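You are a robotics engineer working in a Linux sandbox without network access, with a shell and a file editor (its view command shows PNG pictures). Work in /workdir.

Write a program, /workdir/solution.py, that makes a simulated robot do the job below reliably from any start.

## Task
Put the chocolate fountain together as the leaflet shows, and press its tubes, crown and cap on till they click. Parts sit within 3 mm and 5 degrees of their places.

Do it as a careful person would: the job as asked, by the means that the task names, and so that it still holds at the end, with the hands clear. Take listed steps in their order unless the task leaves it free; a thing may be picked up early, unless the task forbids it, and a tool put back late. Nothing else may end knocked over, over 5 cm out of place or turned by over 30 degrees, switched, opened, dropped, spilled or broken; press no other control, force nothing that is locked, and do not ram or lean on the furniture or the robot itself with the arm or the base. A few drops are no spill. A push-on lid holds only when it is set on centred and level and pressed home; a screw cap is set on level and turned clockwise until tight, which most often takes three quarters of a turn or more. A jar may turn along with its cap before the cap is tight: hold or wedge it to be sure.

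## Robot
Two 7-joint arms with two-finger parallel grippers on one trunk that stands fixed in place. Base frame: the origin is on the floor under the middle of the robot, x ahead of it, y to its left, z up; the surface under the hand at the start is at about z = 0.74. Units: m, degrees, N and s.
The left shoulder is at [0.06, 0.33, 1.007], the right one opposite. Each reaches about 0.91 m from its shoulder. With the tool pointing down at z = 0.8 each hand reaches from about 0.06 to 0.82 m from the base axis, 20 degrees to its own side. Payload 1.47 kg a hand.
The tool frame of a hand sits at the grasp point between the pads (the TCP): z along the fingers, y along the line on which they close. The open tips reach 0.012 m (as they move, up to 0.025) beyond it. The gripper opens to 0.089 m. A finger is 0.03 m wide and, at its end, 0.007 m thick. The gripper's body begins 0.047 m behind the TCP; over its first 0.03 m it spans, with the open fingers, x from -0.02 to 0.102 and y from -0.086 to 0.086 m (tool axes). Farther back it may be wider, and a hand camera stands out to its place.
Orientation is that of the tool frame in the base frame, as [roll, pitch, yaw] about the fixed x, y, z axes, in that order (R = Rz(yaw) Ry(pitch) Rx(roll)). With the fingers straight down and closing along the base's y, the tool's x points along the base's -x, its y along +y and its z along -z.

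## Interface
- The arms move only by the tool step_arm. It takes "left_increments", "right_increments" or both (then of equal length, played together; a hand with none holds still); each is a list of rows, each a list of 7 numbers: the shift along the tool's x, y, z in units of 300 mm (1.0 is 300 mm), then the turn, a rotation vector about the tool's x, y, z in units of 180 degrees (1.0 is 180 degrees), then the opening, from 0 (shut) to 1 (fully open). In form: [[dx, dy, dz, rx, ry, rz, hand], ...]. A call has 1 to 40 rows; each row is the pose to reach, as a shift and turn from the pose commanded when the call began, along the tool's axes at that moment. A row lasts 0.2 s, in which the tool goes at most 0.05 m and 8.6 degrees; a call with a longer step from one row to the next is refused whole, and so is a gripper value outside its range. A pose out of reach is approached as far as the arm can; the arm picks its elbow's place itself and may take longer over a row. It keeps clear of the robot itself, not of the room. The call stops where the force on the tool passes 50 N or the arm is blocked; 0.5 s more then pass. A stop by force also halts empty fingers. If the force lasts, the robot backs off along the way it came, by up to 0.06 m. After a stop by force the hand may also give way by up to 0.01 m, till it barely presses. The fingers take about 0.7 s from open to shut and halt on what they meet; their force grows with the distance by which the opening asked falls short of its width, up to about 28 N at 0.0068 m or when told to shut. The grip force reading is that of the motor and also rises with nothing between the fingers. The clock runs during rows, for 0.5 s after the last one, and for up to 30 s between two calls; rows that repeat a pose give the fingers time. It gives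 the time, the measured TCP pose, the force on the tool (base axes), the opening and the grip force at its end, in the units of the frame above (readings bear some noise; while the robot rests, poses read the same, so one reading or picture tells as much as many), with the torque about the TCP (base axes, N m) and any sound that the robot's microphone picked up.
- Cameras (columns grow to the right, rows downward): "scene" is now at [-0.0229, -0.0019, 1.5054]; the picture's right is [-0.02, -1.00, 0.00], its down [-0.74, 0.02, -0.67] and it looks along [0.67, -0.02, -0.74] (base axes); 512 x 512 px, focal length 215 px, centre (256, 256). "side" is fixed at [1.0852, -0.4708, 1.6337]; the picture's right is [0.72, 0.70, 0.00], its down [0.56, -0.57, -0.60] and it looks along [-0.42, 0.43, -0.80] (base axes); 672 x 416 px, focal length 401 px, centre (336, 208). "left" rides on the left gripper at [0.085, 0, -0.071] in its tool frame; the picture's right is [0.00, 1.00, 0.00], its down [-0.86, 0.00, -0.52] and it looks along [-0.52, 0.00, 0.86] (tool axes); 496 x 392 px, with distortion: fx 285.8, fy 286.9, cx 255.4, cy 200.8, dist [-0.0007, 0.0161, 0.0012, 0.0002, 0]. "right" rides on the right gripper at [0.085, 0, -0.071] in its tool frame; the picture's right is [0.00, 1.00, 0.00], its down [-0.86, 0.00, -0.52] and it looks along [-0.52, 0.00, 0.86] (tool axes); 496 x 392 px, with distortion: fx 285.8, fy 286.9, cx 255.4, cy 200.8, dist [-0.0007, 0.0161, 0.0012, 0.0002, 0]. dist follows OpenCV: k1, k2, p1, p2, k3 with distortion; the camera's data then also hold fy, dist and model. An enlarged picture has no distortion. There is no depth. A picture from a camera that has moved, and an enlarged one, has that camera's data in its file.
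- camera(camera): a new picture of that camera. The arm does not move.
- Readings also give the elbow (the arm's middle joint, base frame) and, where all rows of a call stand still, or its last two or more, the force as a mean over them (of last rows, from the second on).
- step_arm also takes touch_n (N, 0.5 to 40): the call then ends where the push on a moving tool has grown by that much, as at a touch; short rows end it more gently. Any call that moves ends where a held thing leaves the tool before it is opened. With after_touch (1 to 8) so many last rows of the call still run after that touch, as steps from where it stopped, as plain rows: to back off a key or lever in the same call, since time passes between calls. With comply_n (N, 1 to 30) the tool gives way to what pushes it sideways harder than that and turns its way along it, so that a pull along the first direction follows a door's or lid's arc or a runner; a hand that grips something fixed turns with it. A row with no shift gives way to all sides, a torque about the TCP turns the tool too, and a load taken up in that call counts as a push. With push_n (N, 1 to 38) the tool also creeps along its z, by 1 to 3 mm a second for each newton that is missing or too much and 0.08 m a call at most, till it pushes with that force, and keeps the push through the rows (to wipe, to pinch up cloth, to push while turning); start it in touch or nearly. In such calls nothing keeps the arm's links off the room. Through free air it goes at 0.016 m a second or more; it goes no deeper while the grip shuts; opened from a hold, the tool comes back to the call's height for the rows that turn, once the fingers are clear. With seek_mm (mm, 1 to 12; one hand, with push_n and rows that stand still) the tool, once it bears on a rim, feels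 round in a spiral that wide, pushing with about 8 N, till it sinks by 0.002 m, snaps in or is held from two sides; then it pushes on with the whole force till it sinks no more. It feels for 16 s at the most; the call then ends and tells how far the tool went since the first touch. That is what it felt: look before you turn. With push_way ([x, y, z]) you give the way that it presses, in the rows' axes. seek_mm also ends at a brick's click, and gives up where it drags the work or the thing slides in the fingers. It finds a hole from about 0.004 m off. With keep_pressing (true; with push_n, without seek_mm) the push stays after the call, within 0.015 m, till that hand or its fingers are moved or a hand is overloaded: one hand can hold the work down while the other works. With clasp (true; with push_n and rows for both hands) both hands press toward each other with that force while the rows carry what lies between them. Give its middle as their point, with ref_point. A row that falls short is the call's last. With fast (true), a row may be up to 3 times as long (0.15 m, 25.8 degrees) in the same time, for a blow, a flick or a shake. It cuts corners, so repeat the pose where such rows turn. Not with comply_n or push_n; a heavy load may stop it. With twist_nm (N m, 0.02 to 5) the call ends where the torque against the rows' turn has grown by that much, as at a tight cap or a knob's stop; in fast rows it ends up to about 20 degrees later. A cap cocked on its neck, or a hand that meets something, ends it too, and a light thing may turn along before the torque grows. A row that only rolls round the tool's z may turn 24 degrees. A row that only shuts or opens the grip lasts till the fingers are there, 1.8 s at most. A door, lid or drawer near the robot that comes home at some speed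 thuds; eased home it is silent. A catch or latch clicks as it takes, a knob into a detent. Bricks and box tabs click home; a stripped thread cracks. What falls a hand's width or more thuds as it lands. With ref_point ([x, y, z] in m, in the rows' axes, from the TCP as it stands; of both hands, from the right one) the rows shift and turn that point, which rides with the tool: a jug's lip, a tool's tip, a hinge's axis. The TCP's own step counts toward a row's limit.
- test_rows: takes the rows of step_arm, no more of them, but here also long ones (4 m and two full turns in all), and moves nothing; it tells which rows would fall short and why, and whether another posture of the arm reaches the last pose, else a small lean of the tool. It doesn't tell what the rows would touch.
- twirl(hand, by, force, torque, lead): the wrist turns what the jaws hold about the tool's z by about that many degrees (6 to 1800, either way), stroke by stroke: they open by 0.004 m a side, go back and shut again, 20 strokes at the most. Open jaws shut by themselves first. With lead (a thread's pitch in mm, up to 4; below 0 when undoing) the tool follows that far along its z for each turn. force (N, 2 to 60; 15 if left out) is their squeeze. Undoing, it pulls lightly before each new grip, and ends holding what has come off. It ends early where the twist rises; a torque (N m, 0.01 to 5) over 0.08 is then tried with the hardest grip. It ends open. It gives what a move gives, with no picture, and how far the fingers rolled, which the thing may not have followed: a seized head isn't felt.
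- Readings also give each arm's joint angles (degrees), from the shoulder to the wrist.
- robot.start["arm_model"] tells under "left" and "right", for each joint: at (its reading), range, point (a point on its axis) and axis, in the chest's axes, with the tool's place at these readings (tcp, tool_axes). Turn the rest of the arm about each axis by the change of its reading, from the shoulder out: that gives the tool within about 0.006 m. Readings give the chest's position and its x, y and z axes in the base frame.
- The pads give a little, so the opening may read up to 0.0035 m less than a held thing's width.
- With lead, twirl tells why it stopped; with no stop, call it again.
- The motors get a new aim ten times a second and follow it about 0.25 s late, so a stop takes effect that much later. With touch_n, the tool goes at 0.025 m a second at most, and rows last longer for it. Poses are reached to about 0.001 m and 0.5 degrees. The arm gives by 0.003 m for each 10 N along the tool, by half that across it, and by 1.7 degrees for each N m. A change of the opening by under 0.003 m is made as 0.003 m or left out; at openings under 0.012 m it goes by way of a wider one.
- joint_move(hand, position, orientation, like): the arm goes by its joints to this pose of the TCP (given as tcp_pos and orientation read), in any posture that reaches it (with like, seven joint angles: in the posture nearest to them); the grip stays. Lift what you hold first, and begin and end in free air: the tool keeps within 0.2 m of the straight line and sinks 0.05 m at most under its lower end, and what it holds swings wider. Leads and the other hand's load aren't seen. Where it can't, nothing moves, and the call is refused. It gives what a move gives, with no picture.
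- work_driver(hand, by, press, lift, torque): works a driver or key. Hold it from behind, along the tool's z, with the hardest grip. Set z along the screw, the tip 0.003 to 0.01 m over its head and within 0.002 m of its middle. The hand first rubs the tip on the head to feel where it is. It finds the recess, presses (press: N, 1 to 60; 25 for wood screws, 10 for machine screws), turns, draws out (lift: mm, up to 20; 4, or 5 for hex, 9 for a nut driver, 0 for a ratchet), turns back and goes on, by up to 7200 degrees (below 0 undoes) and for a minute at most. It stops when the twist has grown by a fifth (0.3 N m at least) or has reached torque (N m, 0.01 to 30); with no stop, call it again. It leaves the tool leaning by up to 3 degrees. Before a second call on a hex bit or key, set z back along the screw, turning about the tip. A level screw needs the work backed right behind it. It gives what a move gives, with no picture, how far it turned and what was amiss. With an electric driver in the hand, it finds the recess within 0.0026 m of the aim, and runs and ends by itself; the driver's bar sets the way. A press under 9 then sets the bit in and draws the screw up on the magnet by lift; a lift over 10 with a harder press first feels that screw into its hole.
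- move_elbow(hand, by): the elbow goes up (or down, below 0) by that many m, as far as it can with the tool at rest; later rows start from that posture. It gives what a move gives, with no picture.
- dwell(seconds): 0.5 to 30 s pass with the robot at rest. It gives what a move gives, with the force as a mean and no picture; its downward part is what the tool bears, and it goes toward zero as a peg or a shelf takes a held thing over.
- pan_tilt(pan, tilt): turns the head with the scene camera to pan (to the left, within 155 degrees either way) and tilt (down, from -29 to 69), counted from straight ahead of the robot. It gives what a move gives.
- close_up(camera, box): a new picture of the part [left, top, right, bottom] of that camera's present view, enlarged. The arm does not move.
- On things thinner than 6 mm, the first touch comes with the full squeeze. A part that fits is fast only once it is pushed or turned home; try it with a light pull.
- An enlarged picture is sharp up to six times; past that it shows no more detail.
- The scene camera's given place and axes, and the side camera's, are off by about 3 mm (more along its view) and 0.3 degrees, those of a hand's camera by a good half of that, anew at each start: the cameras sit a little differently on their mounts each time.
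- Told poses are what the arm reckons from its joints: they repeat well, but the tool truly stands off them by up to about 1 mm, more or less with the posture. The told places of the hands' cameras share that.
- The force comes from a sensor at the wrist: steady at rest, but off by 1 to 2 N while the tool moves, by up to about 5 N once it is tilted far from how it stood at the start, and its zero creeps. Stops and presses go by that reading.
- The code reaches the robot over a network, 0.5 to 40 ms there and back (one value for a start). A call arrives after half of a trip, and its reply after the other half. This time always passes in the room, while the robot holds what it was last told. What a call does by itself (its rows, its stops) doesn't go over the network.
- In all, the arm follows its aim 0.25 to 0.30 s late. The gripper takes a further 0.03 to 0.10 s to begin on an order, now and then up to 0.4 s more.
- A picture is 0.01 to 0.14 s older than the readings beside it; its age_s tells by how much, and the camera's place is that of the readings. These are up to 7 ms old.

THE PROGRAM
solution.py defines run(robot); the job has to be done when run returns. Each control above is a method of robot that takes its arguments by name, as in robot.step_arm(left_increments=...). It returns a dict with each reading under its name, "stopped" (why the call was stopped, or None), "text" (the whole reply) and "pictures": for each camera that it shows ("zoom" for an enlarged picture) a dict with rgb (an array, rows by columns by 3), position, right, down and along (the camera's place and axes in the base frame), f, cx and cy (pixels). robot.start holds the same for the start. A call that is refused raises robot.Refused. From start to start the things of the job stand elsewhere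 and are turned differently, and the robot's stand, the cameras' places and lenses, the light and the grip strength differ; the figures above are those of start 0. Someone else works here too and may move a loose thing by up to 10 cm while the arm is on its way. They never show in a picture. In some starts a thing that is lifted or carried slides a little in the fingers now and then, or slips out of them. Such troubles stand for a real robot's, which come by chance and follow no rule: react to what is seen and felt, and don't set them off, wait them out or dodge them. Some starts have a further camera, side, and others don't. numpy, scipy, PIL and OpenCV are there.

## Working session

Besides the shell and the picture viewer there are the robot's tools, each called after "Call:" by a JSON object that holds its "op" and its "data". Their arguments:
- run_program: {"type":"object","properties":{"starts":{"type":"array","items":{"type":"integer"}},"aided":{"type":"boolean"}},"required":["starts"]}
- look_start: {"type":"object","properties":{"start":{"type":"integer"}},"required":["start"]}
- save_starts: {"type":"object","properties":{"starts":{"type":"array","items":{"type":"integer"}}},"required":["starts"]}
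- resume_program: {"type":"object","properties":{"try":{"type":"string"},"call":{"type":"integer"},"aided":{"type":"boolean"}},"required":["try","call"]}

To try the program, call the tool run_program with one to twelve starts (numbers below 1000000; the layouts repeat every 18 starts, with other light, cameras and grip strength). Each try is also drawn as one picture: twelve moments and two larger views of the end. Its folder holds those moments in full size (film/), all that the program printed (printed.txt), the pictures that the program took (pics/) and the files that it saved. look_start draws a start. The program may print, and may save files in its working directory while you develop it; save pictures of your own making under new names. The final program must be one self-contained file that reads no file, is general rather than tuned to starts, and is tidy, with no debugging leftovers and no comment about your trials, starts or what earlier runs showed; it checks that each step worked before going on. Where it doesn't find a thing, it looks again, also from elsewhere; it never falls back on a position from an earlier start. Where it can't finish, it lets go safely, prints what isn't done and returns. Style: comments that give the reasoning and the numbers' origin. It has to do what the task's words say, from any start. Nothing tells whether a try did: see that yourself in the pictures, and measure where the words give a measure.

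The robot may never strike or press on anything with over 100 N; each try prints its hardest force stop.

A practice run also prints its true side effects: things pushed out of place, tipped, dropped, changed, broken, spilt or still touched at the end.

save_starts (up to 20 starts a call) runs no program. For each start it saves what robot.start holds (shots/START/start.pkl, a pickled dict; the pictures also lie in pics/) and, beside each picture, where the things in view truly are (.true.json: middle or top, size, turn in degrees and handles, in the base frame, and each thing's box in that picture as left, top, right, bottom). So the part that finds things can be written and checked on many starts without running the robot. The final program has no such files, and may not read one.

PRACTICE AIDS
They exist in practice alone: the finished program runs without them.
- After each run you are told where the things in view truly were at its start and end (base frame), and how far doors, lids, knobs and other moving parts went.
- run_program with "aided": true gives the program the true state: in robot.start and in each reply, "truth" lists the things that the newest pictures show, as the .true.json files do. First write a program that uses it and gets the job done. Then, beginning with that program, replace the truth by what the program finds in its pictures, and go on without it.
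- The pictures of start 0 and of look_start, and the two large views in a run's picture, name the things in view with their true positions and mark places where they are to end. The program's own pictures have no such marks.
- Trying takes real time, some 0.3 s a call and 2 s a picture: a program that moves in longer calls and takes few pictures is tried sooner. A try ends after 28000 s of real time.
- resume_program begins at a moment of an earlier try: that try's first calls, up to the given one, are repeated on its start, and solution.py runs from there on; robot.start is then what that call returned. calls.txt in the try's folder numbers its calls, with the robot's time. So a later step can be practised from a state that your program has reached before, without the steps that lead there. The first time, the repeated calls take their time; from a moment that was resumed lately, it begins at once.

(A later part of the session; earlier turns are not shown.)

```bash
cd /workdir && cat src/30_vision.py; for d in runs/*; do n=$(ls $d | wc -l); [ $n -gt 0 ] && echo -n "$(basename $d):$n "; done
```

```text
# ---------------------------------------------------------------------------------------------
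# Vision: the parts mirror their surroundings, so they are found by their edges, not their colour
# ---------------------------------------------------------------------------------------------

SEEN = 0.4   # the share of an outline that has to lie on edges; chance matches mostly stay under it
SURE = 0.52  # with less than this, the search goes on, and a thing is looked at from elsewhere too


class View:
    """One picture, or a mosaic of equally enlarged ones, with the pinhole camera that took it."""

    def __init__(self, pictures, shift=0.0):
        first = pictures[0]
        self.eye, self.f = first["position"] + shift, first["f"]
        self.axes = np.array([first["right"], first["down"], first["along"]])
        centres = np.array([[picture["cx"], picture["cy"]] for picture in pictures])
        self.centre = centres.max(0) - 0.5
        corners, (h, w) = np.round(centres.max(0) - centres).astype(int), first["rgb"].shape[:2]
        self.size = corners.max(0) + [w, h]
        image = np.zeros((self.size[1], self.size[0], 3), np.float32)
        for (u, v), picture in zip(corners, pictures):
            image[v:v + h, u:u + w] = picture["rgb"]
        self.image, self.line_maps = cv2.GaussianBlur(image, (0, 0), 0.7), {}
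        self.unexplained = np.ones(self.size[::-1], np.uint8)

    def project(self, points):
        d = (points - self.eye) @ self.axes.T
        return self.f * d[..., :2] / np.maximum(d[..., 2:], 1e-3) + self.centre

    def normals(self, points, tangents):
        return unit(self.project(points + 1e-5 * tangents) - self.project(points))[:, ::-1] * [1, -1]

    def shows(self, points):
        uv = self.project(points)
        return ((uv > 3) & (uv < self.size - 4)).all(-1)

    def pixel(self, point):
        """The size of a pixel at a point, in m."""
        return max((point - self.eye) @ self.axes[2], 0.01) / self.f

    def read(self, picture, points, *channel):
        """Values of a map that covers the image at any scale, where the points are seen."""
        size = np.array(picture.shape[1::-1])
        cells = np.clip((self.project(points) + 0.5) * (size / self.size), 0, size - 1).astype(int)
        return picture[(cells[..., 1], cells[..., 0], *channel)]

    def lines(self, slack):
        """For each of 8 directions, how clear an edge (0 to 255) lies within slack pixels."""
        level = max(0, round(2 * np.log2(slack / 2.2)))
        if level not in self.line_maps:
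            small = cv2.resize(self.image, np.round(self.size / 2 ** (level / 2)).astype(int),
                               interpolation=cv2.INTER_AREA)
            slope = (cv2.Sobel(small, -1, 1, 0) + 1j * cv2.Sobel(small, -1, 0, 1)) / 8
            # Squaring doubles the angle, so that dark-to-light and light-to-dark edges count alike.
            doubled, power = (slope ** 2).sum(2), (np.abs(slope) ** 2).sum(2) + 1e-6
            # Noise and wood grain stay under about 4 grey levels a pixel, more in coarser maps.
            strength = power / (power + 3 * (4 + min(level, 4) / 2) ** 2)
            maps = []
            for k in range(8):
                match = np.maximum(2 * (doubled * (-1j) ** (k / 2)).real / power - 1, 0)
                match = cv2.GaussianBlur((255 * strength * match).astype(np.uint8), (0, 0), 0.7)
                maps.append(cv2.GaussianBlur(cv2.dilate(match, np.ones((3, 3), np.uint8)), (0, 0), 1))
            maps = np.stack(maps, -1) * cv2.resize(self.unexplained, small.shape[1::-1])[..., None]
            maps[[0, -1]], maps[:, [0, -1]] = 0, 0
            self.line_maps[level] = maps
        return self.line_maps[level]

    def explain(self, body):
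        """Strike out the edges on a body that has been found, so that nothing else is matched to them."""
        outline = self.project(body.outline(self.eye)[0]).astype(np.int32)
        cv2.fillConvexPoly(self.unexplained, cv2.convexHull(outline), 0)
        self.line_maps = {}

    def edges(self, uv, normals, span):
        """The best edge within span pixels along each normal: its offset, weight and slant."""
        steps = np.arange(-np.ceil(span) - 1, np.ceil(span) + 1.1, 0.5)
        # Five strips side by side average out the noise, and show whether the edge runs the right way.
        side_by_side = uv + np.multiply.outer(range(-2, 3), normals[:, ::-1] * [1, -1])
        at = side_by_side[:, :, None] + steps[:, None] * normals[:, None]
        strips = np.array([cv2.remap(self.image, strip, None, cv2.INTER_CUBIC, borderMode=cv2.BORDER_REPLICATE)
                           for strip in at.astype(np.float32)])
        rise = (strips[:, :, 2:] - strips[:, :, :-2]).mean(0)
        slope = norm(rise)
        left, peak, right = slope[:, :-2], slope[:, 1:-1], slope[:, 2:]
        slant = np.abs(dot(strips[4, :, 2:-2] - strips[0, :, 2:-2], rise[:, 1:-1])) / (4 * peak ** 2 + 1e-6)
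        merit = ((peak >= left) & (peak > right) & (peak > 3.5) & (slant < 0.5)) * np.minimum(peak, 25)
        merit = merit * np.exp(-1.5 * (steps[2:-2] / span) ** 2)
        best = np.arange(len(uv)), merit.argmax(1)
        # A parabola through the peak and its two neighbours places the edge between the samples.
        between = 0.25 * (left - right)[best] / np.minimum((left - 2 * peak + right)[best], -1e-6)
        found = merit[best] > 0
        return found * (steps[2:-2][best[1]] + between), found * np.minimum(peak[best] / 15, 1), slant[best]

    def not_wood(self):
        """A map (0 to 1) of what has another hue than the table, whatever the light's colour."""
        hue = np.log(self.image + 4) @ np.array([[1, 0], [-1, 1], [0, -1]], np.float32)
        spots = grid(np.arange(0.28, 0.95, 0.01), np.arange(-0.5, 0.5, 0.01), [TABLE]).reshape(-1, 3)
        other = norm(hue - np.median(self.read(hue, spots[self.shows(spots)]), 0)) > 0.3
        return cv2.blur(other.astype(np.float32), (7, 7))

    def shade(self):
        """A map of the brightness against that of the wood round about."""
        grey = cv2.blur(self.image.mean(2), (5, 5))
        wood = (self.not_wood[::8, ::8] < 0.1).astype(np.float32)
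        total, weight = (cv2.GaussianBlur(m, (0, 0), self.f / 100) for m in (grey[::8, ::8] * wood, wood))
        return grey / (cv2.resize(total / (weight + 1e-6), self.size) + 1)


def visible_outline(view, bodies, screens):
    """The edge points of the bodies that are in the picture and behind nothing else."""
    found = []
    for body in bodies:
        points, tangents = body.outline(view.eye)
        seen = view.shows(points)
        for other in [*bodies, *screens]:
            if other is not body and seen.any() and may_hide(other, body, view.eye):
                seen[seen] = ~other.hides(points[seen] + 3e-4 * unit(view.eye - points[seen]), view.eye)
        found.append((points[seen], tangents[seen]))
    return [np.concatenate(column) for column in zip(*found)]


def may_hide(screen, body, eye):
    """A quick test of whether the two can overlap at all, seen from the eye."""
    if isinstance(screen, Balls):
        return True
    halves = [np.degrees(np.arcsin(min(1, b.shape.size / norm(b.centre - eye)))) for b in (screen, body)]
    return angle(screen.centre - eye, body.centre - eye) < sum(halves)


def agreement(view, bodies, screens, shifts, slack):
    """How much of the bodies' outline has an edge within slack (m), for each of the shifts."""
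    points, tangents = visible_outline(view, bodies, screens)
    every = max(1, len(points) // 80)
    points, normals = points[::every], view.normals(points, tangents)[::every]
    directions = np.round(np.arctan2(normals[:, 1], normals[:, 0]) * 8 / np.pi).astype(int) % 8
    lines = view.read(view.lines(slack / view.pixel(bodies[0].centre)), points + shifts[:, None], directions)
    return lines.sum(1) / 255 / (len(points) + 5)


def fit(view, bodies, screens, leeway, reach):
    """Move the bodies as one until their outline lies on the picture's edges.

    The rows of leeway are the motions that they may make (a shift, then a turn about the first
    body's middle), each as large as is likely. reach (m) is how far off the outline may start.
    Returns the moved bodies and the share of the outline that lies on an edge of its direction.
    """
    pivot, pixel = bodies[0].centre, view.pixel(bodies[0].centre)
    # Edges are found to a third of a pixel, and the profiles are good to 0.1 mm.
    noise = max(0.35, 1e-4 / pixel)
    amounts, moved = np.zeros(len(leeway)), bodies
    for span in [*np.geomspace(max(reach / pixel, 6 * noise), 6 * noise, 5), 5 * noise]:
        points, tangents = visible_outline(view, moved, screens)
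        if len(points) < 12:
            return moved, 0.0
        uv, normals = view.project(points), view.normals(points, tangents)
        offsets, strength, slant = view.edges(uv, normals, span)
        motions = leeway[:, None, :3] + np.cross(leeway[:, None, 3:], points - moved[0].centre)
        slopes = dot(view.project(points + 1e-3 * motions) - uv, normals).T / 1e-3
        change = np.zeros(len(leeway))
        for _ in range(6):
            # Neighbouring points share their errors: the whole outline counts as 30 measurements.
            weights = strength / (1 + ((offsets - slopes @ change) * 4 / span) ** 2) * 30 / len(uv) / noise ** 2
            change = np.linalg.solve((slopes.T * weights) @ slopes + np.eye(len(leeway)),
                                     (slopes.T * weights) @ offsets - amounts)
        amounts += change
        motion = amounts @ leeway
        moved = [body.moved(motion[:3], turn_by(motion[3:]), pivot) for body in bodies]
    on_edge = (strength > 0) & (np.abs(offsets - slopes @ change) < 2.5 * noise) & (slant < 0.3)
    # Each free motion brings some points onto edges by chance, so a short piece of outline counts for less.
    return moved, on_edge.sum() / max(len(points) + 5, 12 * len(leeway))


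def motions(shifts=(), turns=()):
    """Rows for a leeway, from shift vectors in m and turn vectors in degrees."""
    return np.array([[*s, 0, 0, 0] for s in shifts] + [[0, 0, 0, *np.radians(t)] for t in turns], float)


# How a thing on the table may be off; height and tilt only make up for the camera's own errors.
ON_TABLE = motions(np.diag([0.01, 0.01, 0.001]), np.diag([0.3, 0.3, 10]))


def settled(seen, resting):
    """The body where it was seen, but at the height and tilt at which it has to rest."""
    rotation = turn_by(turn_vector(seen.R @ resting.R.T) * UP)
    return resting.moved((seen.centre - resting.centre) * LEVEL, rotation)


def leaning(view, body, screens):
    """A part tilted as the view shows it, as when it has fallen onto another, with its foot on the table."""
    for reach in (0.006, 0.003):
        (body,), _ = fit(view, [body], screens, motions(np.diag([0.01, 0.01, 0.003]), 10 * np.eye(3)), reach)
        sight = body.centre - view.eye
        body = body.moved(sight * (TABLE - body.foot()[2]) / min(sight[2], -0.02))
    return body


def locate(view, bodies, screens, leeway, step=0.002):
    """Like fit, but first try all poses within one and a half times the leeway, step (m) apart."""
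    def choices(rows, lever):
        counts = (1.5 * norm(rows) * lever / step).astype(int)
        return grid(*[np.arange(-n, n + 1) * 1.5 / max(n, 1) for n in counts]).reshape(-1, len(rows)) @ rows

    shifts, guesses = choices(leeway[:, :3], 1), []
    for twist in choices(leeway[:, 3:], bodies[0].shape.size):
        turned = [body.moved(0, turn_by(twist), bodies[0].centre) for body in bodies]
        scores = agreement(view, turned, screens, shifts, step / 2)
        guesses.append((scores.max(), [body.moved(shifts[scores.argmax()]) for body in turned]))
    starts = [bodies] + [guess for _, guess in best_of(guesses, 3)]
    return max((fit(view, start, screens, leeway, step) for start in starts), key=lambda result: result[1])


def find(view, shape, places, screens, askew, step=0.004):
    """The best few fits (share of the outline seen, body) of a shape that rests, or leans askew, at the places."""
    guesses, rests = [], list(shape.leanings() if askew else shape.rests())
    # Within a 10 cm cell the shape looks much the same, so one outline serves for all of it.
    cells = np.unique(np.floor(places / 0.1), axis=0, return_inverse=True)[1].ravel()
    for cell in np.unique(cells):
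        spots, here = places[cells == cell], []
        for R, height in rests:
            body = Body.around(shape, spots.mean(0) + height * UP, R)
            scores = agreement(view, [body], [], spots - spots.mean(0), step / 2)
            here.append((scores.max(), body.moved(spots[scores.argmax()] - spots.mean(0))))
        guesses += best_of(here, 4)
    bodies = [leaning(view, body, screens) if askew else body for _, body in best_of(guesses, 16)]
    fits = [(*fit(view, [body], screens, ON_TABLE, step), body) for body in bodies]
    return [(share, settled(seen, body)) for (seen,), share, body in fits]


def match_load(view, body, R, screens):
    """The best fit (share of the outline seen, body) of a part that was at body in a hand with the axes R."""
    def match(handicap, drop, slide, swivel, step=0.0015):
        leeway = motions(np.diag([slide, 0.0007, slide]) @ R.T, np.diag([0.5, swivel, 0.5]) @ R.T)
        (seen,), share = locate(view, [body.moved(-drop * UP)], screens, leeway, step)
        return share - handicap, seen

    # Depth and lean toward the camera show only faintly, so a change has to earn its place.
    found = [match(0, 0, 0.002, 0.2), match(0.02, 0, 0.008, 12)]
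    # A long part that slips may be caught again much farther up, and look almost as it did.
    found += [match(0.05, drop, 0.005, 0.5) for drop in np.arange(0.02, body.shape.height / 2, 0.014)]
    if best_of(found, 1)[0][0] < SURE:
        found.append(match(0.1, 0, 0.6 * body.shape.size, 30, 0.003))
    return best_of(found, 1)[0]


def best_of(scored, count):
    """The entries whose first items are the highest."""
    return sorted(scored, key=lambda entry: -entry[0])[:count]


def table_spots(table, margin, step):
    """Points all over the table, step apart and at least margin from its edges."""
    return grid(*[np.arange(low + margin, high - margin, step) for low, high in table.T], [TABLE]).reshape(-1, 3)


def likely_places(view, name, table, known):
    """The free spots of the table where the picture's colours would suit the thing."""
    shape = SHAPES[name]
    places = table_spots(table, 0.01, 0.004)
    lift = UP * min(height for _, height in shape.rests())
    places = places[view.shows((places + lift)[:, None] + shape.size * np.vstack([np.eye(3), -np.eye(3)])).all(1)]
    ring = (places + lift)[:, None] + 0.45 * shape.size * heading(np.arange(0, 360, 45.0))
    # The stand is of darker wood than the table, the cap is black, and the auger is thin and bright.
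    if name == "stand":
        suits = np.median(view.read(view.shade, ring), 1) < 0.8
    elif name == "cap":
        suits = darkness(view, places + lift) > 0.45
    elif name == "auger":
        suits = (view.read(view.not_wood, places + lift) > 0.5) & (view.read(view.shade, places + lift) > 0.6)
    else:
        # Upright steel mirrors the wood near the table, but not at its top.
        rings = [ring, ring - lift + 0.8 * shape.height * UP]
        suits = view.read(view.not_wood, np.array(rings)).mean(2).max(0) > 0.3
    places = places[suits]
    for body in known:
        footprint = body.shape.radius if isinstance(body.shape, Round) else 0
        places = places[(body.distance(places + lift) > 0.008) & (norm((places - body.centre)[:, :2]) > footprint)
                        & ~body.hides(places + lift, view.eye)]
    return places


def darkness(view, centres):
    """How much darker (up to 1) spots of the cap's size are than most of what lies round them.

    Red less most of the blue is low even in the cap's gloss, and stays high in shadows on the wood.
    """
    ring = heading(np.arange(0, 360, 30.0)) @ view.axes
    inner, outer = (view.read(view.image, centres[..., None, :] + r * ring) @ [1, 0, -0.7] for r in (0.0065, 0.021))
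    return 1 - np.maximum(inner, 0).mean(-1) / np.maximum(np.quantile(outer, 0.25, -1), 1)


def support(view, name, share, body):
    """How well the view bears out a fit, by its edges and its colour. Auger and cap show few edges."""
    if name == "cap":
        return 0.3 * share + 0.7 * darkness(view, body.centre)
    if name == "auger":
        core = body.p + np.outer(fractions(20) * body.shape.height, body.axis)
        return (share + 0.25) * view.read(view.not_wood, core).mean()
    # A part's outline has wood on one side at most; one that is matched to the grain has it on both.
    return share if name == "stand" else share * min(2 * view.read(view.not_wood, body.outline(view.eye)[0]).mean(), 1)


def find_table(view):
    """The table's extent as [[near x, right y], [far x, left y]], as far as the view shows it."""
    xs, ys = np.arange(0.1, 1.1, 0.005), np.arange(-0.9, 0.9, 0.005)
    spots = grid(xs, ys, [TABLE])[:, :, 0]
    wood = (view.read(view.not_wood, spots) < 0.5) & view.shows(spots)
    rows, columns = wood.mean(1), wood.mean(0)
    return np.array([xs[rows > 0.4 * rows.max()][[0, -1]], ys[columns > 0.4 * columns.max()][[0, -1]]]).T


def find_leaflet(view, table):
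    """The leaflet's stand: a board with wood before it and beside it, and none on it."""
    inside, outside = [], []
    for gap in (0.002, 0.006, 0.015):
        for y in np.linspace(-0.2, 0.2, 15):
            inside.append([0.5 * gap, y, gap])
            outside.append([-gap, y, 0])
        for side, up in itertools.product((-1, 1), (0.01, 0.03, 0.05)):
            inside.append([0.5 * up, side * (0.21 - gap), up])
            outside.append([0.5 * up, side * (0.21 + gap), up])
    # The table's own edges would look the same, so the search keeps away from them.
    spots, guesses = table_spots(table, 0.08, 0.01), []
    for R in turn(UP, np.arange(-42, 43, 2)):
        on, off = (view.read(view.not_wood, spots[:, None] + points @ R.T).mean(1) for points in (inside, outside))
        guesses.append(((on - off).max(), Body(LEAFLET, spots[np.argmax(on - off)], R)))
    guess = best_of(guesses, 1)[0][1]
    (seen,), _ = fit(view, [guess], [], ON_TABLE, 0.01)
    return settled(seen, guess)
002_start0:12 003_start0:30 004_start0:60 006_start0:32 007_start108:9 007_start109:9 007_start110:9 007_start111:9 007_start112:9 007_start113:9 007_start114:9 007_start115:9 007_start116:9 008_start117:9 008_start118:9 008_start119:9 008_start120:9 008_start121:9 008_start122:9 008_start123:9 008_start124:9 008_start125:9 009_start7:23 010_start7:5 011_start7:138 012_start0:36 012_start1:193 012_start2:218 012_start7:33 013_start0:6 014_start0:6 015_start0:6 016_start0:190 016_start3:16 016_start4:40 016_start7:211 017_start0:7 018_start0:280 018_start1:111 018_start2:208 018_start3:254 018_start4:303 018_start5:286 019_start199:281 019_start200:273 019_start204:256 019_start205:264 019_start206:244 019_start207:302 019_start208:225 019_start209:290 020_start199:6 021_start199:6 022_start199:10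 023_start209:7 024_start209:6 025_start204:257 025_start206:257 025_start208:242 025_start210:265 025_start211:257 025_start212:246 025_start213:259 025_start214:279 025_start215:282 026_start216:77 026_start217:100 026_start218:67 026_start219:97 027_start216:316 027_start217:245 027_start218:238 027_start219:49 027_start220:258 027_start221:270 028_start217:6 
```

Call:
{"op": "run_program", "data": {"starts": [300,301,302,303,304,305,306,307,308]}}

```text
start 300: the program ran to its end; ended at 634 s after 446 calls; force stops 0; side effects: none; picture: runs/034_start300/film.png
truly, at the start (base frame, m): fountain base middle [0.64, -0.1, 0.802], turned -90.0 degrees; fountain basin middle [0.508, 0.147, 0.758], turned -75.0 degrees; auger middle [0.711, -0.252, 0.873], turned -74.0 degrees; large tier middle [0.502, -0.319, 0.759], turned 176.0 degrees; medium tier middle [0.492, -0.541, 0.757], turned -169.0 degrees; small tier middle [0.85, -0.28, 0.756], turned 11.0 degrees; long tower tube middle [0.782, -0.106, 0.768], turned -101.0 degrees; medium tower tube middle [0.733, 0.083, 0.766], turned -53.0 degrees; short tower tube middle [0.769, 0.238, 0.762], turned 9.0 degrees; crown middle [0.636, -0.535, 0.756], turned 150.0 degrees; auger cap middle [0.489, -0.078, 0.749], turned 128.0 degrees
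truly, at the end (base frame, m): fountain base middle [0.64, -0.101, 0.802], turned -90.0 degrees; fountain basin middle [0.64, -0.101, 0.838], turned -106.0 degrees; auger middle [0.64, -0.1, 0.944], turned -53.0 degrees; large tier middle [0.639, -0.101, 0.877], turned -154.0 degrees; medium tier middle [0.64, -0.101, 0.937], turned -100.0 degrees; small tier middle [0.64, -0.101, 0.986], turned 50.0 degrees; long tower tube middle [0.64, -0.101, 0.87], turned -121.0 degrees; medium tower tube middle [0.64, -0.101, 0.934], turned 179.0 degrees; short tower tube middle [0.64, -0.101, 0.987], turned -3.0 degrees; crown middle [0.64, -0.101, 1.021], turned 176.0 degrees; auger cap middle [0.64, -0.1, 1.053], turned -118.0 degrees
The fountain is together.

start 301: the program ran to its end; ended at 643 s after 456 calls; force stops 0; side effects: none; picture: runs/034_start301/film.png
truly, at the start (base frame, m): fountain base middle [0.7, 0.065, 0.802], turned -87.0 degrees; fountain basin middle [0.531, 0.325, 0.758], turned -95.0 degrees; auger middle [0.783, -0.108, 0.873], turned -105.0 degrees; large tier middle [0.47, -0.045, 0.759], turned 72.0 degrees; medium tier middle [0.404, -0.385, 0.757], turned 51.0 degrees; small tier middle [0.677, -0.224, 0.756], turned -89.0 degrees; long tower tube middle [0.729, 0.203, 0.782], turned -102.0 degrees; medium tower tube middle [0.748, 0.295, 0.776], turned -101.0 degrees; short tower tube middle [0.711, 0.419, 0.762], turned 27.0 degrees; crown middle [0.634, -0.094, 0.756], turned 161.0 degrees; auger cap middle [0.51, 0.122, 0.749], turned -20.0 degrees
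truly, at the end (base frame, m): fountain base middle [0.7, 0.065, 0.802], turned -87.0 degrees; fountain basin middle [0.7, 0.065, 0.838], turned -114.0 degrees; auger middle [0.699, 0.065, 0.944], turned -98.0 degrees; large tier middle [0.7, 0.066, 0.877], turned 102.0 degrees; medium tier middle [0.7, 0.066, 0.937], turned 91.0 degrees; small tier middle [0.781, -0.118, 0.78], turned -78.0 degrees; long tower tube middle [0.7, 0.065, 0.87], turned -102.0 degrees; medium tower tube middle [0.7, 0.065, 0.934], turned -118.0 degrees; short tower tube middle [0.7, 0.065, 0.987], turned -129.0 degrees; crown middle [0.634, -0.094, 0.756], turned 161.0 degrees; auger cap middle [0.51, 0.122, 0.749], turned -20.0 degrees
Stopped: the small tier isn't where it was.
Not done: small tier, crown, cap.

start 302: the program ran to its end; ended at 538 s after 389 calls; force stops 0; side effects: none; picture: runs/034_start302/film.png
truly, at the start (base frame, m): fountain base middle [0.511, -0.115, 0.802], turned 5.0 degrees; fountain basin middle [0.419, 0.133, 0.758], turned -139.0 degrees; auger middle [0.681, -0.265, 0.873], turned -70.0 degrees; large tier middle [0.499, -0.3, 0.759], turned 9.0 degrees; medium tier middle [0.417, -0.486, 0.757], turned -163.0 degrees; small tier middle [0.797, -0.186, 0.756], turned 2.0 degrees; long tower tube middle [0.755, -0.019, 0.768], turned 163.0 degrees; medium tower tube middle [0.648, -0.014, 0.766], turned -78.0 degrees; short tower tube middle [0.715, 0.233, 0.762], turned -127.0 degrees; crown middle [0.707, -0.405, 0.756], turned -93.0 degrees; auger cap middle [0.643, 0.066, 0.749], turned 100.0 degrees; auger stand middle [0.681, -0.265, 0.766], turned -70.0 degrees
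truly, at the end (base frame, m): fountain base middle [0.511, -0.115, 0.802], turned 5.0 degrees; fountain basin middle [0.51, -0.115, 0.838], turned 171.0 degrees; auger middle [0.511, -0.115, 0.944], turned -59.0 degrees; large tier middle [0.51, -0.115, 0.877], turned 19.0 degrees; medium tier middle [0.51, -0.115, 0.937], turned -143.0 degrees; small tier middle [0.51, -0.115, 0.986], turned 32.0 degrees; long tower tube middle [0.51, -0.115, 0.87], turned -100.0 degrees; medium tower tube middle [0.51, -0.115, 0.934], turned 80.0 degrees; short tower tube middle [0.51, -0.115, 0.987], turned 35.0 degrees; crown middle [0.51, -0.115, 1.021], turned -53.0 degrees; auger cap middle [0.511, -0.115, 1.053], turned 170.0 degrees
The fountain is together.

start 303: the program ran to its end; ended at 665 s after 450 calls; force stops 0; side effects: none; picture: runs/034_start303/film.png
truly, at the start (base frame, m): fountain base middle [0.464, 0.015, 0.802], turned 56.0 degrees; fountain basin middle [0.509, 0.278, 0.758], turned 89.0 degrees; auger middle [0.728, -0.11, 0.873], turned -59.0 degrees; large tier middle [0.556, -0.193, 0.759], turned -91.0 degrees; medium tier middle [0.411, -0.383, 0.757], turned -52.0 degrees; small tier middle [0.631, -0.367, 0.756], turned -108.0 degrees; long tower tube middle [0.74, 0.284, 0.768], turned -168.0 degrees; medium tower tube middle [0.703, 0.01, 0.766], turned -80.0 degrees; short tower tube middle [0.644, 0.461, 0.762], turned -174.0 degrees; crown middle [0.67, -0.481, 0.756], turned 9.0 degrees; auger cap middle [0.842, -0.024, 0.749], turned 67.0 degrees
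truly, at the end (base frame, m): fountain base middle [0.464, 0.015, 0.802], turned 56.0 degrees; fountain basin middle [0.464, 0.015, 0.838], turned 51.0 degrees; auger middle [0.464, 0.015, 0.944], turned -52.0 degrees; large tier middle [0.463, 0.016, 0.877], turned -71.0 degrees; medium tier middle [0.464, 0.016, 0.937], turned -31.0 degrees; small tier middle [0.464, 0.016, 0.986], turned -78.0 degrees; long tower tube middle [0.464, 0.015, 0.87], turned 66.0 degrees; medium tower tube middle [0.464, 0.015, 0.934], turned 74.0 degrees; short tower tube middle [0.464, 0.015, 0.987], turned 60.0 degrees; crown middle [0.464, 0.015, 1.021], turned 75.0 degrees; auger cap middle [0.464, 0.015, 1.053], turned 69.0 degrees
The fountain is together.

start 304: the program ran to its end; ended at 546 s after 381 calls; force stops 0; side effects: none; picture: runs/034_start304/film.png
truly, at the start (base frame, m): fountain base middle [0.378, 0.064, 0.802], turned 81.0 degrees; fountain basin middle [0.521, 0.348, 0.758], turned -95.0 degrees; auger middle [0.696, -0.103, 0.873], turned -89.0 degrees; large tier middle [0.483, -0.136, 0.759], turned 94.0 degrees; medium tier middle [0.522, -0.334, 0.757], turned -166.0 degrees; small tier middle [0.746, -0.309, 0.756], turned 102.0 degrees; long tower tube middle [0.801, 0.021, 0.768], turned 27.0 degrees; medium tower tube middle [0.697, 0.278, 0.766], turned 135.0 degrees; short tower tube middle [0.717, 0.467, 0.762], turned -40.0 degrees; crown middle [0.886, -0.089, 0.756], turned 95.0 degrees; auger cap middle [0.619, -0.049, 0.749], turned -77.0 degrees
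truly, at the end (base frame, m): fountain base middle [0.378, 0.063, 0.802], turned 81.0 degrees; fountain basin middle [0.378, 0.063, 0.838], turned -130.0 degrees; auger middle [0.377, 0.063, 0.944], turned -99.0 degrees; large tier middle [0.378, 0.064, 0.877], turned 119.0 degrees; medium tier middle [0.378, 0.063, 0.937], turned -111.0 degrees; small tier middle [0.378, 0.063, 0.986], turned 141.0 degrees; long tower tube middle [0.378, 0.063, 0.87], turned -35.0 degrees; medium tower tube middle [0.378, 0.063, 0.934], turned 21.0 degrees; short tower tube middle [0.378, 0.063, 0.987], turned -22.0 degrees; crown middle [0.378, 0.063, 1.021], turned 145.0 degrees; auger cap middle [0.377, 0.063, 1.053], turned 50.0 degrees
The fountain is together.

start 305: the program ran to its end; ended at 621 s after 429 calls; force stops 0; side effects: none; picture: runs/034_start305/film.png
truly, at the start (base frame, m): fountain base middle [0.478, -0.027, 0.802], turned 98.0 degrees; fountain basin middle [0.534, 0.279, 0.758], turned 82.0 degrees; auger middle [0.733, -0.177, 0.873], turned -106.0 degrees; large tier middle [0.494, -0.228, 0.759], turned 102.0 degrees; medium tier middle [0.441, -0.507, 0.757], turned 179.0 degrees; small tier middle [0.683, -0.35, 0.756], turned 83.0 degrees; long tower tube middle [0.635, -0.023, 0.768], turned -9.0 degrees; medium tower tube middle [0.761, 0.274, 0.766], turned -13.0 degrees; short tower tube middle [0.68, 0.073, 0.762], turned -5.0 degrees; crown middle [0.577, -0.363, 0.756], turned 79.0 degrees; auger cap middle [0.581, 0.118, 0.749], turned -138.0 degrees
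truly, at the end (base frame, m): fountain base middle [0.478, -0.027, 0.802], turned 98.0 degrees; fountain basin middle [0.478, -0.027, 0.838], turned 49.0 degrees; auger middle [0.478, -0.028, 0.944], turned -106.0 degrees; large tier middle [0.478, -0.026, 0.877], turned 136.0 degrees; medium tier middle [0.478, -0.027, 0.937], turned -48.0 degrees; small tier middle [0.478, -0.026, 0.986], turned 123.0 degrees; long tower tube middle [0.478, -0.027, 0.87], turned -158.0 degrees; medium tower tube middle [0.478, -0.027, 0.934], turned 62.0 degrees; short tower tube middle [0.478, -0.027, 0.987], turned -108.0 degrees; crown middle [0.478, -0.027, 1.021], turned 103.0 degrees; auger cap middle [0.478, -0.028, 1.053], turned 61.0 degrees
The fountain is together.

start 306: the program ran to its end; ended at 583 s after 420 calls; force stops 0; side effects: none; picture: runs/034_start306/film.png
truly, at the start (base frame, m): fountain base middle [0.497, 0.004, 0.802], turned 86.0 degrees; fountain basin middle [0.547, 0.324, 0.758], turned 26.0 degrees; auger middle [0.776, -0.171, 0.873], turned -127.0 degrees; large tier middle [0.606, -0.182, 0.759], turned -95.0 degrees; medium tier middle [0.449, -0.391, 0.757], turned 136.0 degrees; small tier middle [0.675, -0.34, 0.756], turned -98.0 degrees; long tower tube middle [0.781, 0.412, 0.768], turned 42.0 degrees; medium tower tube middle [0.676, 0.068, 0.766], turned 179.0 degrees; short tower tube middle [0.728, 0.183, 0.762], turned 151.0 degrees; crown middle [0.779, -0.407, 0.756], turned -84.0 degrees; auger cap middle [0.459, -0.106, 0.749], turned 175.0 degrees
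truly, at the end (base frame, m): fountain base middle [0.497, 0.004, 0.802], turned 86.0 degrees; fountain basin middle [0.497, 0.005, 0.838], turned -15.0 degrees; auger middle [0.497, 0.004, 0.944], turned -117.0 degrees; large tier middle [0.498, 0.005, 0.877], turned -85.0 degrees; medium tier middle [0.497, 0.005, 0.937], turned 156.0 degrees; small tier middle [0.497, 0.005, 0.986], turned -58.0 degrees; long tower tube middle [0.497, 0.005, 0.87], turned 81.0 degrees; medium tower tube middle [0.497, 0.005, 0.934], turned 60.0 degrees; short tower tube middle [0.497, 0.005, 0.987], turned 44.0 degrees; crown middle [0.497, 0.005, 1.021], turned -23.0 degrees; auger cap middle [0.497, 0.004, 1.053], turned 69.0 degrees
The fountain is together.

start 307: the program ran to its end; ended at 701 s after 451 calls; force stops 0; side effects: none; picture: runs/034_start307/film.png
truly, at the start (base frame, m): fountain base middle [0.538, -0.014, 0.802], turned -180.0 degrees; fountain basin middle [0.6, 0.2, 0.758], turned -90.0 degrees; auger middle [0.737, -0.208, 0.873], turned -107.0 degrees; large tier middle [0.523, -0.2, 0.759], turned -74.0 degrees; medium tier middle [0.502, -0.516, 0.757], turned -122.0 degrees; small tier middle [0.809, -0.344, 0.756], turned -58.0 degrees; long tower tube middle [0.693, 0.03, 0.768], turned 76.0 degrees; medium tower tube middle [0.76, 0.251, 0.766], turned -166.0 degrees; short tower tube middle [0.737, 0.391, 0.762], turned -159.0 degrees; crown middle [0.785, -0.505, 0.756], turned -114.0 degrees; auger cap middle [0.682, -0.048, 0.749], turned 99.0 degrees; auger stand middle [0.737, -0.208, 0.766], turned -107.0 degrees
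truly, at the end (base frame, m): fountain base middle [0.538, -0.014, 0.802], turned -180.0 degrees; fountain basin middle [0.538, -0.014, 0.838], turned -110.0 degrees; auger middle [0.538, -0.014, 0.944], turned -56.0 degrees; large tier middle [0.538, -0.014, 0.877], turned -74.0 degrees; medium tier middle [0.538, -0.014, 0.937], turned -72.0 degrees; small tier middle [0.538, -0.014, 0.986], turned -8.0 degrees; long tower tube middle [0.538, -0.014, 0.87], turned -62.0 degrees; medium tower tube middle [0.538, -0.014, 0.934], turned 147.0 degrees; short tower tube middle [0.538, -0.014, 0.987], turned 68.0 degrees; crown middle [0.538, -0.014, 1.021], turned -54.0 degrees; auger cap middle [0.538, -0.014, 1.053], turned 152.0 degrees
The fountain is together.

start 308: the program ran to its end; ended at 534 s after 379 calls; force stops 0; side effects: none; picture: runs/034_start308/film.png
truly, at the start (base frame, m): fountain base middle [0.418, 0.179, 0.802], turned 157.0 degrees; fountain basin middle [0.617, 0.456, 0.758], turned -91.0 degrees; auger middle [0.621, -0.124, 0.873], turned -91.0 degrees; large tier middle [0.431, -0.057, 0.759], turned -112.0 degrees; medium tier middle [0.442, -0.249, 0.757], turned -8.0 degrees; small tier middle [0.863, -0.145, 0.756], turned 29.0 degrees; long tower tube middle [0.798, 0.053, 0.768], turned -32.0 degrees; medium tower tube middle [0.593, 0.259, 0.766], turned 33.0 degrees; short tower tube middle [0.716, 0.264, 0.762], turned 151.0 degrees; crown middle [0.571, -0.414, 0.756], turned 127.0 degrees; auger cap middle [0.591, 0.053, 0.749], turned 159.0 degrees; auger stand middle [0.621, -0.124, 0.766], turned -91.0 degrees
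truly, at the end (base frame, m): fountain base middle [0.418, 0.179, 0.802], turned 157.0 degrees; fountain basin middle [0.417, 0.179, 0.838], turned -111.0 degrees; auger middle [0.418, 0.179, 0.944], turned -21.0 degrees; large tier middle [0.417, 0.179, 0.877], turned -112.0 degrees; medium tier middle [0.418, 0.179, 0.937], turned -8.0 degrees; small tier middle [0.417, 0.179, 0.986], turned 99.0 degrees; long tower tube middle [0.417, 0.179, 0.87], turned 29.0 degrees; medium tower tube middle [0.417, 0.179, 0.934], turned 71.0 degrees; short tower tube middle [0.417, 0.179, 0.987], turned -106.0 degrees; crown middle [0.417, 0.179, 1.021], turned 167.0 degrees; auger cap middle [0.418, 0.179, 1.053], turned -50.0 degrees
The fountain is together.
```

View /workdir/runs/034_start301/film.png

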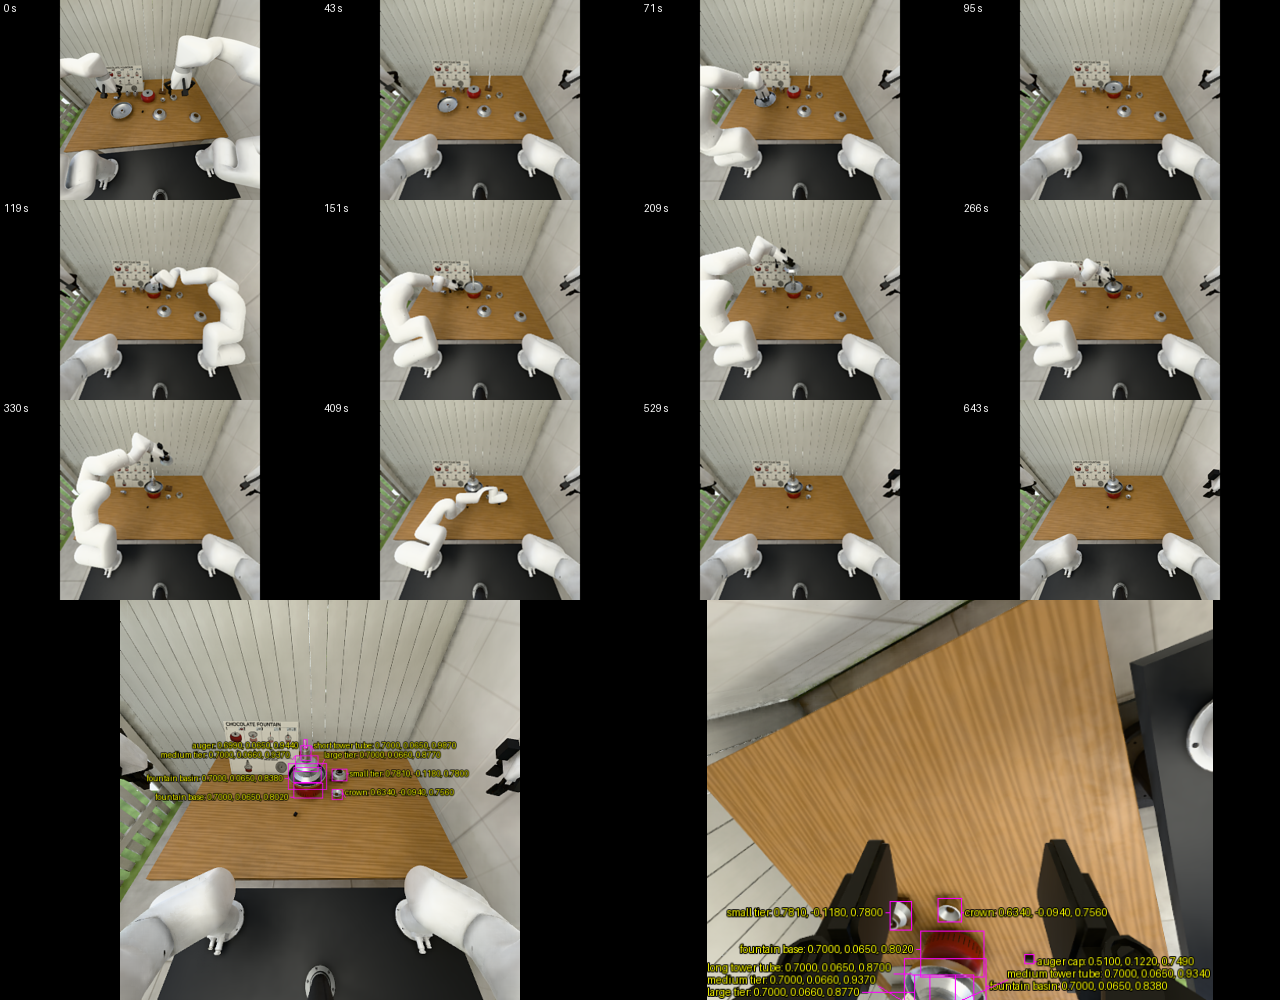

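```bash
cd /workdir && ls runs/034_start301 | head; ls runs/034_start301/pics | wc -l; sed -n '300,460p' runs/034_start301/calls.txt | cut -c1-90 | awk '{printf "%s | ", $0} NR%3==0 {print ""}'
```

```text
calls.txt
film
film.png
pics
printed.txt
solution.py
340
300 406.8 s close_up | 301 408.6 s step_arm | 302 409.7 s step_arm | 
303 411.3 s step_arm | 304 413.2 s step_arm | 305 413.3 s close_up | 
306 414.9 s joint_move | 307 416.3 s step_arm | 308 417.7 s step_arm | 
309 419.5 s step_arm | 310 421.3 s joint_move | 311 422.8 s joint_move | 
312 424.2 s joint_move | 313 425.8 s joint_move | 314 425.9 s close_up | 
315 425.9 s close_up | 316 425.9 s close_up | 317 426.0 s close_up | 
318 426.0 s close_up | 319 426.1 s close_up | 320 426.1 s close_up | 
321 426.2 s close_up | 322 437.2 s step_arm | 323 439.9 s joint_move | 
324 441.9 s joint_move | 325 441.9 s close_up | 326 442.0 s close_up | 
327 442.0 s close_up | 328 442.1 s close_up | 329 450.3 s joint_move | 
330 452.5 s joint_move | 331 454.4 s step_arm | 332 457.0 s joint_move | 
333 459.3 s joint_move | 334 459.4 s close_up | 335 459.4 s close_up | 
336 459.5 s close_up | 337 459.5 s close_up | 338 472.9 s joint_move | 
339 475.1 s joint_move | 340 476.6 s step_arm | 341 478.1 s joint_move | 
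342 478.2 s close_up | 343 478.2 s close_up | 344 478.3 s close_up | 
345 478.3 s close_up | 346 490.8 s joint_move | 347 492.4 s step_arm | 
348 493.9 s joint_move | 349 493.9 s close_up | 350 493.9 s close_up | 
351 494.0 s close_up | 352 494.0 s close_up | 353 502.6 s step_arm | 
354 503.9 s joint_move | 355 505.4 s joint_move | 356 506.8 s joint_move | 
357 506.8 s close_up | 358 509.1 s joint_move | 359 510.4 s joint_move | 
360 512.5 s joint_move | 361 512.6 s close_up | 362 512.6 s close_up | 
363 512.7 s close_up | 364 512.7 s close_up | 365 512.8 s close_up | 
366 512.8 s close_up | 367 512.9 s close_up | 368 512.9 s close_up | 
369 529.2 s step_arm | 370 531.4 s joint_move | 371 532.7 s joint_move | 
372 534.0 s joint_move | 373 534.1 s close_up | 374 536.4 s joint_move | 
375 538.5 s joint_move | 376 539.9 s joint_move | 377 539.9 s close_up | 
378 540.0 s close_up | 379 540.0 s close_up | 380 540.1 s close_up | 
381 540.1 s close_up | 382 540.2 s close_up | 383 540.2 s close_up | 
384 540.2 s close_up | 385 550.6 s step_arm | 386 552.1 s joint_move | 
387 553.5 s joint_move | 388 554.9 s joint_move | 389 555.0 s close_up | 
390 556.7 s joint_move | 391 558.8 s joint_move | 392 560.1 s joint_move | 
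393 560.1 s close_up | 394 560.2 s close_up | 395 560.2 s close_up | 
396 560.3 s close_up | 397 560.4 s close_up | 398 560.4 s close_up | 
399 560.5 s close_up | 400 560.5 s close_up | 401 564.8 s step_arm | 
402 566.2 s joint_move | 403 567.6 s joint_move | 404 569.0 s joint_move | 
405 569.1 s close_up | 406 571.4 s joint_move | 407 572.7 s joint_move | 
408 574.9 s joint_move | 409 574.9 s close_up | 410 574.9 s close_up | 
411 575.0 s close_up | 412 575.0 s close_up | 413 575.1 s close_up | 
414 575.1 s close_up | 415 575.2 s close_up | 416 575.2 s close_up | 
417 586.8 s step_arm | 418 589.0 s joint_move | 419 590.3 s joint_move | 
420 592.5 s joint_move | 421 592.5 s close_up | 422 594.1 s joint_move | 
423 595.6 s joint_move | 424 597.7 s joint_move | 425 597.8 s close_up | 
426 597.8 s close_up | 427 597.9 s close_up | 428 597.9 s close_up | 
429 598.0 s close_up | 430 598.0 s close_up | 431 598.1 s close_up | 
432 598.1 s close_up | 433 609.4 s step_arm | 434 611.5 s joint_move | 
435 612.9 s joint_move | 436 614.3 s joint_move | 437 614.3 s close_up | 
438 616.7 s joint_move | 439 618.9 s joint_move | 440 620.2 s joint_move | 
441 620.2 s close_up | 442 620.3 s close_up | 443 620.4 s close_up | 
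444 620.4 s close_up | 445 620.5 s close_up | 446 620.5 s close_up | 
447 620.5 s close_up | 448 620.6 s close_up | 449 632.8 s step_arm | 
450 634.9 s joint_move | 451 636.3 s joint_move | 452 637.7 s joint_move | 
453 637.8 s close_up | 454 640.1 s joint_move | 455 641.5 s joint_move | 
456 643.0 s joint_move | 
```

```bash
cd /workdir && ls runs/034_start301/pics | grep png | tr '\n' ' ' | cut -c1-3000 | tail -c 1900; echo; sed -n '290,300p' runs/034_start301/calls.txt | tr '\n' '|'; cat mont.py; cat dev/debug.py
```

```text
 059_zoom.png 060_zoom.png 068_zoom.png 076_zoom.png 080_zoom.png 086_zoom.png 090_zoom.png 091_zoom.png 094_zoom.png 095_zoom.png 108_zoom.png 117_zoom.png 118_zoom.png 121_zoom.png 127_zoom.png 130_zoom.png 131_zoom.png 135_zoom.png 136_zoom.png 155_zoom.png 159_zoom.png 163_zoom.png 168_zoom.png 171_zoom.png 172_zoom.png 176_zoom.png 177_zoom.png 184_zoom.png 187_zoom.png 188_zoom.png 191_zoom.png 197_zoom.png 200_zoom.png 201_zoom.png 205_zoom.png 206_zoom.png 228_zoom.png 235_zoom.png 238_zoom.png 251_zoom.png 252_zoom.png 253_zoom.png 254_zoom.png 255_zoom.png 256_zoom.png 257_zoom.png 258_zoom.png 264_zoom.png 267_zoom.png 272_zoom.png 276_zoom.png 277_zoom.png 280_zoom.png 281_zoom.png 287_zoom.png 292_zoom.png 295_zoom.png 300_zoom.png 304_zoom.png 305_zoom.png 308_zoom.png 309_zoom.png 327_zoom.png 331_zoom.png 332_zoom.png 335_zoom.png 341_zoom.png 350_zoom.png 351_zoom.png 352_zoom.png 353_zoom.png 354_zoom.png 355_zoom.png 356_zoom.png 357_zoom.png 362_zoom.png 363_zoom.png 364_zoom.png 365_zoom.png 371_zoom.png 372_zoom.png 373_zoom.png 374_zoom.png 380_zoom.png 381_zoom.png 382_zoom.png 383_zoom.png 387_zoom.png 388_zoom.png 389_zoom.png 390_zoom.png 396_zoom.png 400_zoom.png 401_zoom.png 402_zoom.png 403_zoom.png 404_zoom.png 405_zoom.png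 406_zoom.png 407_zoom.png 413_zoom.png 417_zoom.png 418_zoom.png 419_zoom.png 420_zoom.png 421_zoom.png 422_zoom.png 423_zoom.png 424_zoom.png 429_zoom.png 434_zoom.png 435_zoom.png 436_zoom.png 437_zoom.png 438_zoom.png 439_zoom.png 440_zoom.png 441_zoom.png 446_zoom.png 450_zoom.png 451_zoom.png 452_zoom.png 453_zoom.png 454_zoom.png 455_zoom.png 456_zoom.png 457_zoom.png 463_zoom.png 467_zoom.png 468_zoom.png 469_zoom.png 470_zoom.png 471_zoom.png 472_zoom.png 473_zoom.png 474_zoom.png 479_zoom.png 484_zoom.png 485_zoom.png 486_zoom.png 487_zoom.png 488_zoom.png 489_zoom.png 490_zoom.png 491_zoom.png 496_zoom.png 

290 396.5 s step_arm|291 398.1 s step_arm|292 398.1 s close_up|293 400.3 s step_arm|294 401.4 s joint_move|295 402.6 s joint_move|296 402.7 s close_up|297 402.8 s close_up|298 403.8 s joint_move|299 406.8 s step_arm|300 406.8 s close_up|import sys,cv2,numpy as np,argparse,os
a=argparse.ArgumentParser();a.add_argument('files',nargs='+');a.add_argument('-c',type=int,default=3);a.add_argument('-r',action='store_true');a.add_argument('-s',type=float,default=1);a.add_argument('-o',default='pics/m.png')
a=a.parse_args()
ims=[]
for f in a.files:
    im=cv2.imread(f)
    if im is None: continue
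    if a.r: im=im[::-1,::-1].copy()
    if a.s!=1: im=cv2.resize(im,None,fx=a.s,fy=a.s,interpolation=cv2.INTER_AREA if a.s<1 else cv2.INTER_CUBIC)
    cv2.putText(im,f[-28:],(2,12),0,0.4,(0,255,0),1); ims.append(im)
H=max(i.shape[0] for i in ims);W=max(i.shape[1] for i in ims)
n=(len(ims)+a.c-1)//a.c
M=np.zeros((n*H,a.c*W,3),np.uint8)
for k,i in enumerate(ims): M[k//a.c*H:k//a.c*H+i.shape[0],k%a.c*W:k%a.c*W+i.shape[1]]=i
cv2.imwrite(a.o,M)


# ---- development wrapper (not part of the final program) ----
import pickle, traceback, sys, time, builtins
np.set_printoptions(precision=2, suppress=True, linewidth=170)
KEEP = True; _log = None; _n = [0]; _t = [0.]
def print(*a):
    builtins.print('%6.1f' % _t[0], *a, file=_log, flush=True)
def _f(v, k=1): return '[' + ' '.join('%.*f' % (k, x) for x in v) + ']'
def _draw(view, before, after, screens, tag):
    sc = 2 if view.size[0] < 600 else 1
    im = cv2.resize(np.clip(view.image[..., ::-1], 0, 255).astype(np.uint8), None, fx=sc, fy=sc, interpolation=cv2.INTER_CUBIC)
    if after:
        P, _ = visible_outline(view, after, screens)
        for p in view.project(P): cv2.circle(im, tuple(np.round(((p + .5) * sc - .5) * 16).astype(int)), 16 * sc, (0, 255, 0), -1, cv2.LINE_AA, 4)
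    if view.axes[1, 2] > 0: im = im[::-1, ::-1]
    _n[0] += 1
    if view.size[0] < 600 and KEEP: pickle.dump((view.image.astype(np.float16), view.eye, view.axes, view.f, view.centre, [(_name(b), b.p, b.R) for b in before], [(_name(b), b.p, b.R) for b in after], [(s.centres, s.radii) if isinstance(s, Balls) else (_name(s), s.p, s.R) for s in screens]), open('v%03d.pkl' % _n[0], 'wb'))
    cv2.imwrite('v%03d_%s.jpg' % (_n[0], tag), im); return _n[0]
def _name(b): return next((n for n, s in SHAPES.items() if s is b.shape), 'x').replace(' ', '')
_locate = locate; _last = [0, 0, 0]
def locate(view, bodies, screens, leeway, *a, **k):
    r = _locate(view, bodies, screens, leeway, *a, **k); f = sys._getframe(1)
    while f.f_code.co_name.startswith('<'): f = f.f_back
    who = f.f_code.co_name
    n = 0 if view.size[0] > 600 or (who == 'measure' and view is _last[0] and _name(bodies[0]) == _last[1] and r[1] < _last[2] + .03) else _draw(view, bodies, r[0], screens, who + '_' + _name(bodies[0]))
    if n: _last[:] = view, _name(bodies[0]), r[1]
    if n or view.size[0] > 600: print('  v%d %s %s share %.2f n %d shift %s turn %.1f' % (n, who, _name(bodies[0]), r[1], len(visible_outline(view, r[0], screens)[0]), _f((r[0][0].centre - bodies[0].centre) * 1000), angle(r[0][0].axis, bodies[0].axis)))
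    return r
_survey = Scene.survey
def _sv(self, view, *a, **k):
    r = _survey(self, view, *a, **k); print('  v%d survey; missing' % _draw(view, 0, list(self.things.values()), [], 'survey'), [n for n in SHAPES if n not in self.things]); return r
Scene.survey = _sv
class _Robot:
    def __init__(s, r): s._r = r; s.start = r.start; s.Refused = r.Refused; s.n = 0
    def __getattr__(s, name):
        def call(**k):
            s.n += 1
            try: r = getattr(s._r, name)(**k)
            except s.Refused as e: print('#%d !! REFUSED' % s.n, name, _f(k.get('like', []), 0), e); raise
            if 'time' in r and name not in ('camera', 'close_up'):
                _t[0] = r['time']; h = k.get('hand') or ('left' if 'left_increments' in k else 'right')
                pickle.dump((s.n, name, h, k, r[h + '_joint angles'], r[h + '_tcp_pos'], r[h + '_orientation'], r['stopped']), open('calls.pkl', 'ab'))
                extra = [l for l in r['text'].split('\n') if l and not l.startswith(('left_', 'right_', 'left joints', 'right joints', 'time', 'chest', 'head', 'hardest press'))]
                d = _f(np.array(k[h + '_increments'][-1][:3]) * 300) if name == 'step_arm' else ('dq %.0f' % np.abs(np.array(k['like']) - r[h + '_joint angles']).max() if 'like' in k else '')
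                print('#%d' % s.n, name[:5], h[0], d, {a: b for a, b in k.items() if a in ('touch_n', 'push_n', 'seek_mm', 'comply_n')} or '', 'p', _f(np.array(r[h + '_tcp_pos']) * 1000), 'F', _f(r[h + '_ft_force']), 'w %.1f' % (r[h + '_width'] * 1000), _f(r[h + '_joint angles'], 0) if name != 'step_arm' else '', ' | '.join(extra).replace('the force on the tool changed by as much as was asked; the commanded pose is now the pose reached','touch')[:330])
            return r
        return call
def _wrap(name):
    f = getattr(Job, name, None)
    if f is None: return
    def g(self, *a, **k):
        print('==', name, *[x for x in a if isinstance(x, str)], *['lean %.0f' % np.degrees(np.arctan2(x.held.axis[0], -x.held.axis[2])) for x in a if isinstance(x, Grasp)])
        pickle.dump((name, self.robot.n, {n: (b.p, b.R) for n, b in self.scene.things.items()}, self.scene.table, list(self.scene.fitted), dict(self.scene.offsets), [(x.q, x.width, x.load, x.held and (x.held.p, x.held.R)) for x in self.arms]), open('states.pkl', 'ab'))
        try: return f(self, *a, **k)
        except Setback as e: print('!! SETBACK in', name, e); raise
    setattr(Job, name, g)
for _m in ('pick', 'put', 'set_down', 'press', 'look_around', 'let_go', 'press_down', 'put_back', 'get_bearings'): _wrap(_m)
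_run = run
def run(robot):
    global _log
    _log = open('log.txt', 'w'); _n[0] = 0; t0 = time.process_time()
    try: _run(_Robot(robot))
    except Exception: print(traceback.format_exc()); builtins.print(traceback.format_exc()[-120:])
    L = open('log.txt').read().split('\n')
    builtins.print('t %.0f cpu %.0f clicks %d seeks %d' % (_t[0], time.process_time() - t0, sum('snap' in l and '#' in l for l in L), sum('seek_mm' in l for l in L)), '; '.join(l[7:90].replace('SETBACK in ', '') if 'leant' not in l else l[7:12] + l[l.index('leant') - 14:] for l in L if ('!!' in l and 'REFUSED joint' not in l and not l.endswith(' D')) or 'Not done' in l or 'Stopped:' in l or 'together' in l or 'leant' in l)[:500])
```

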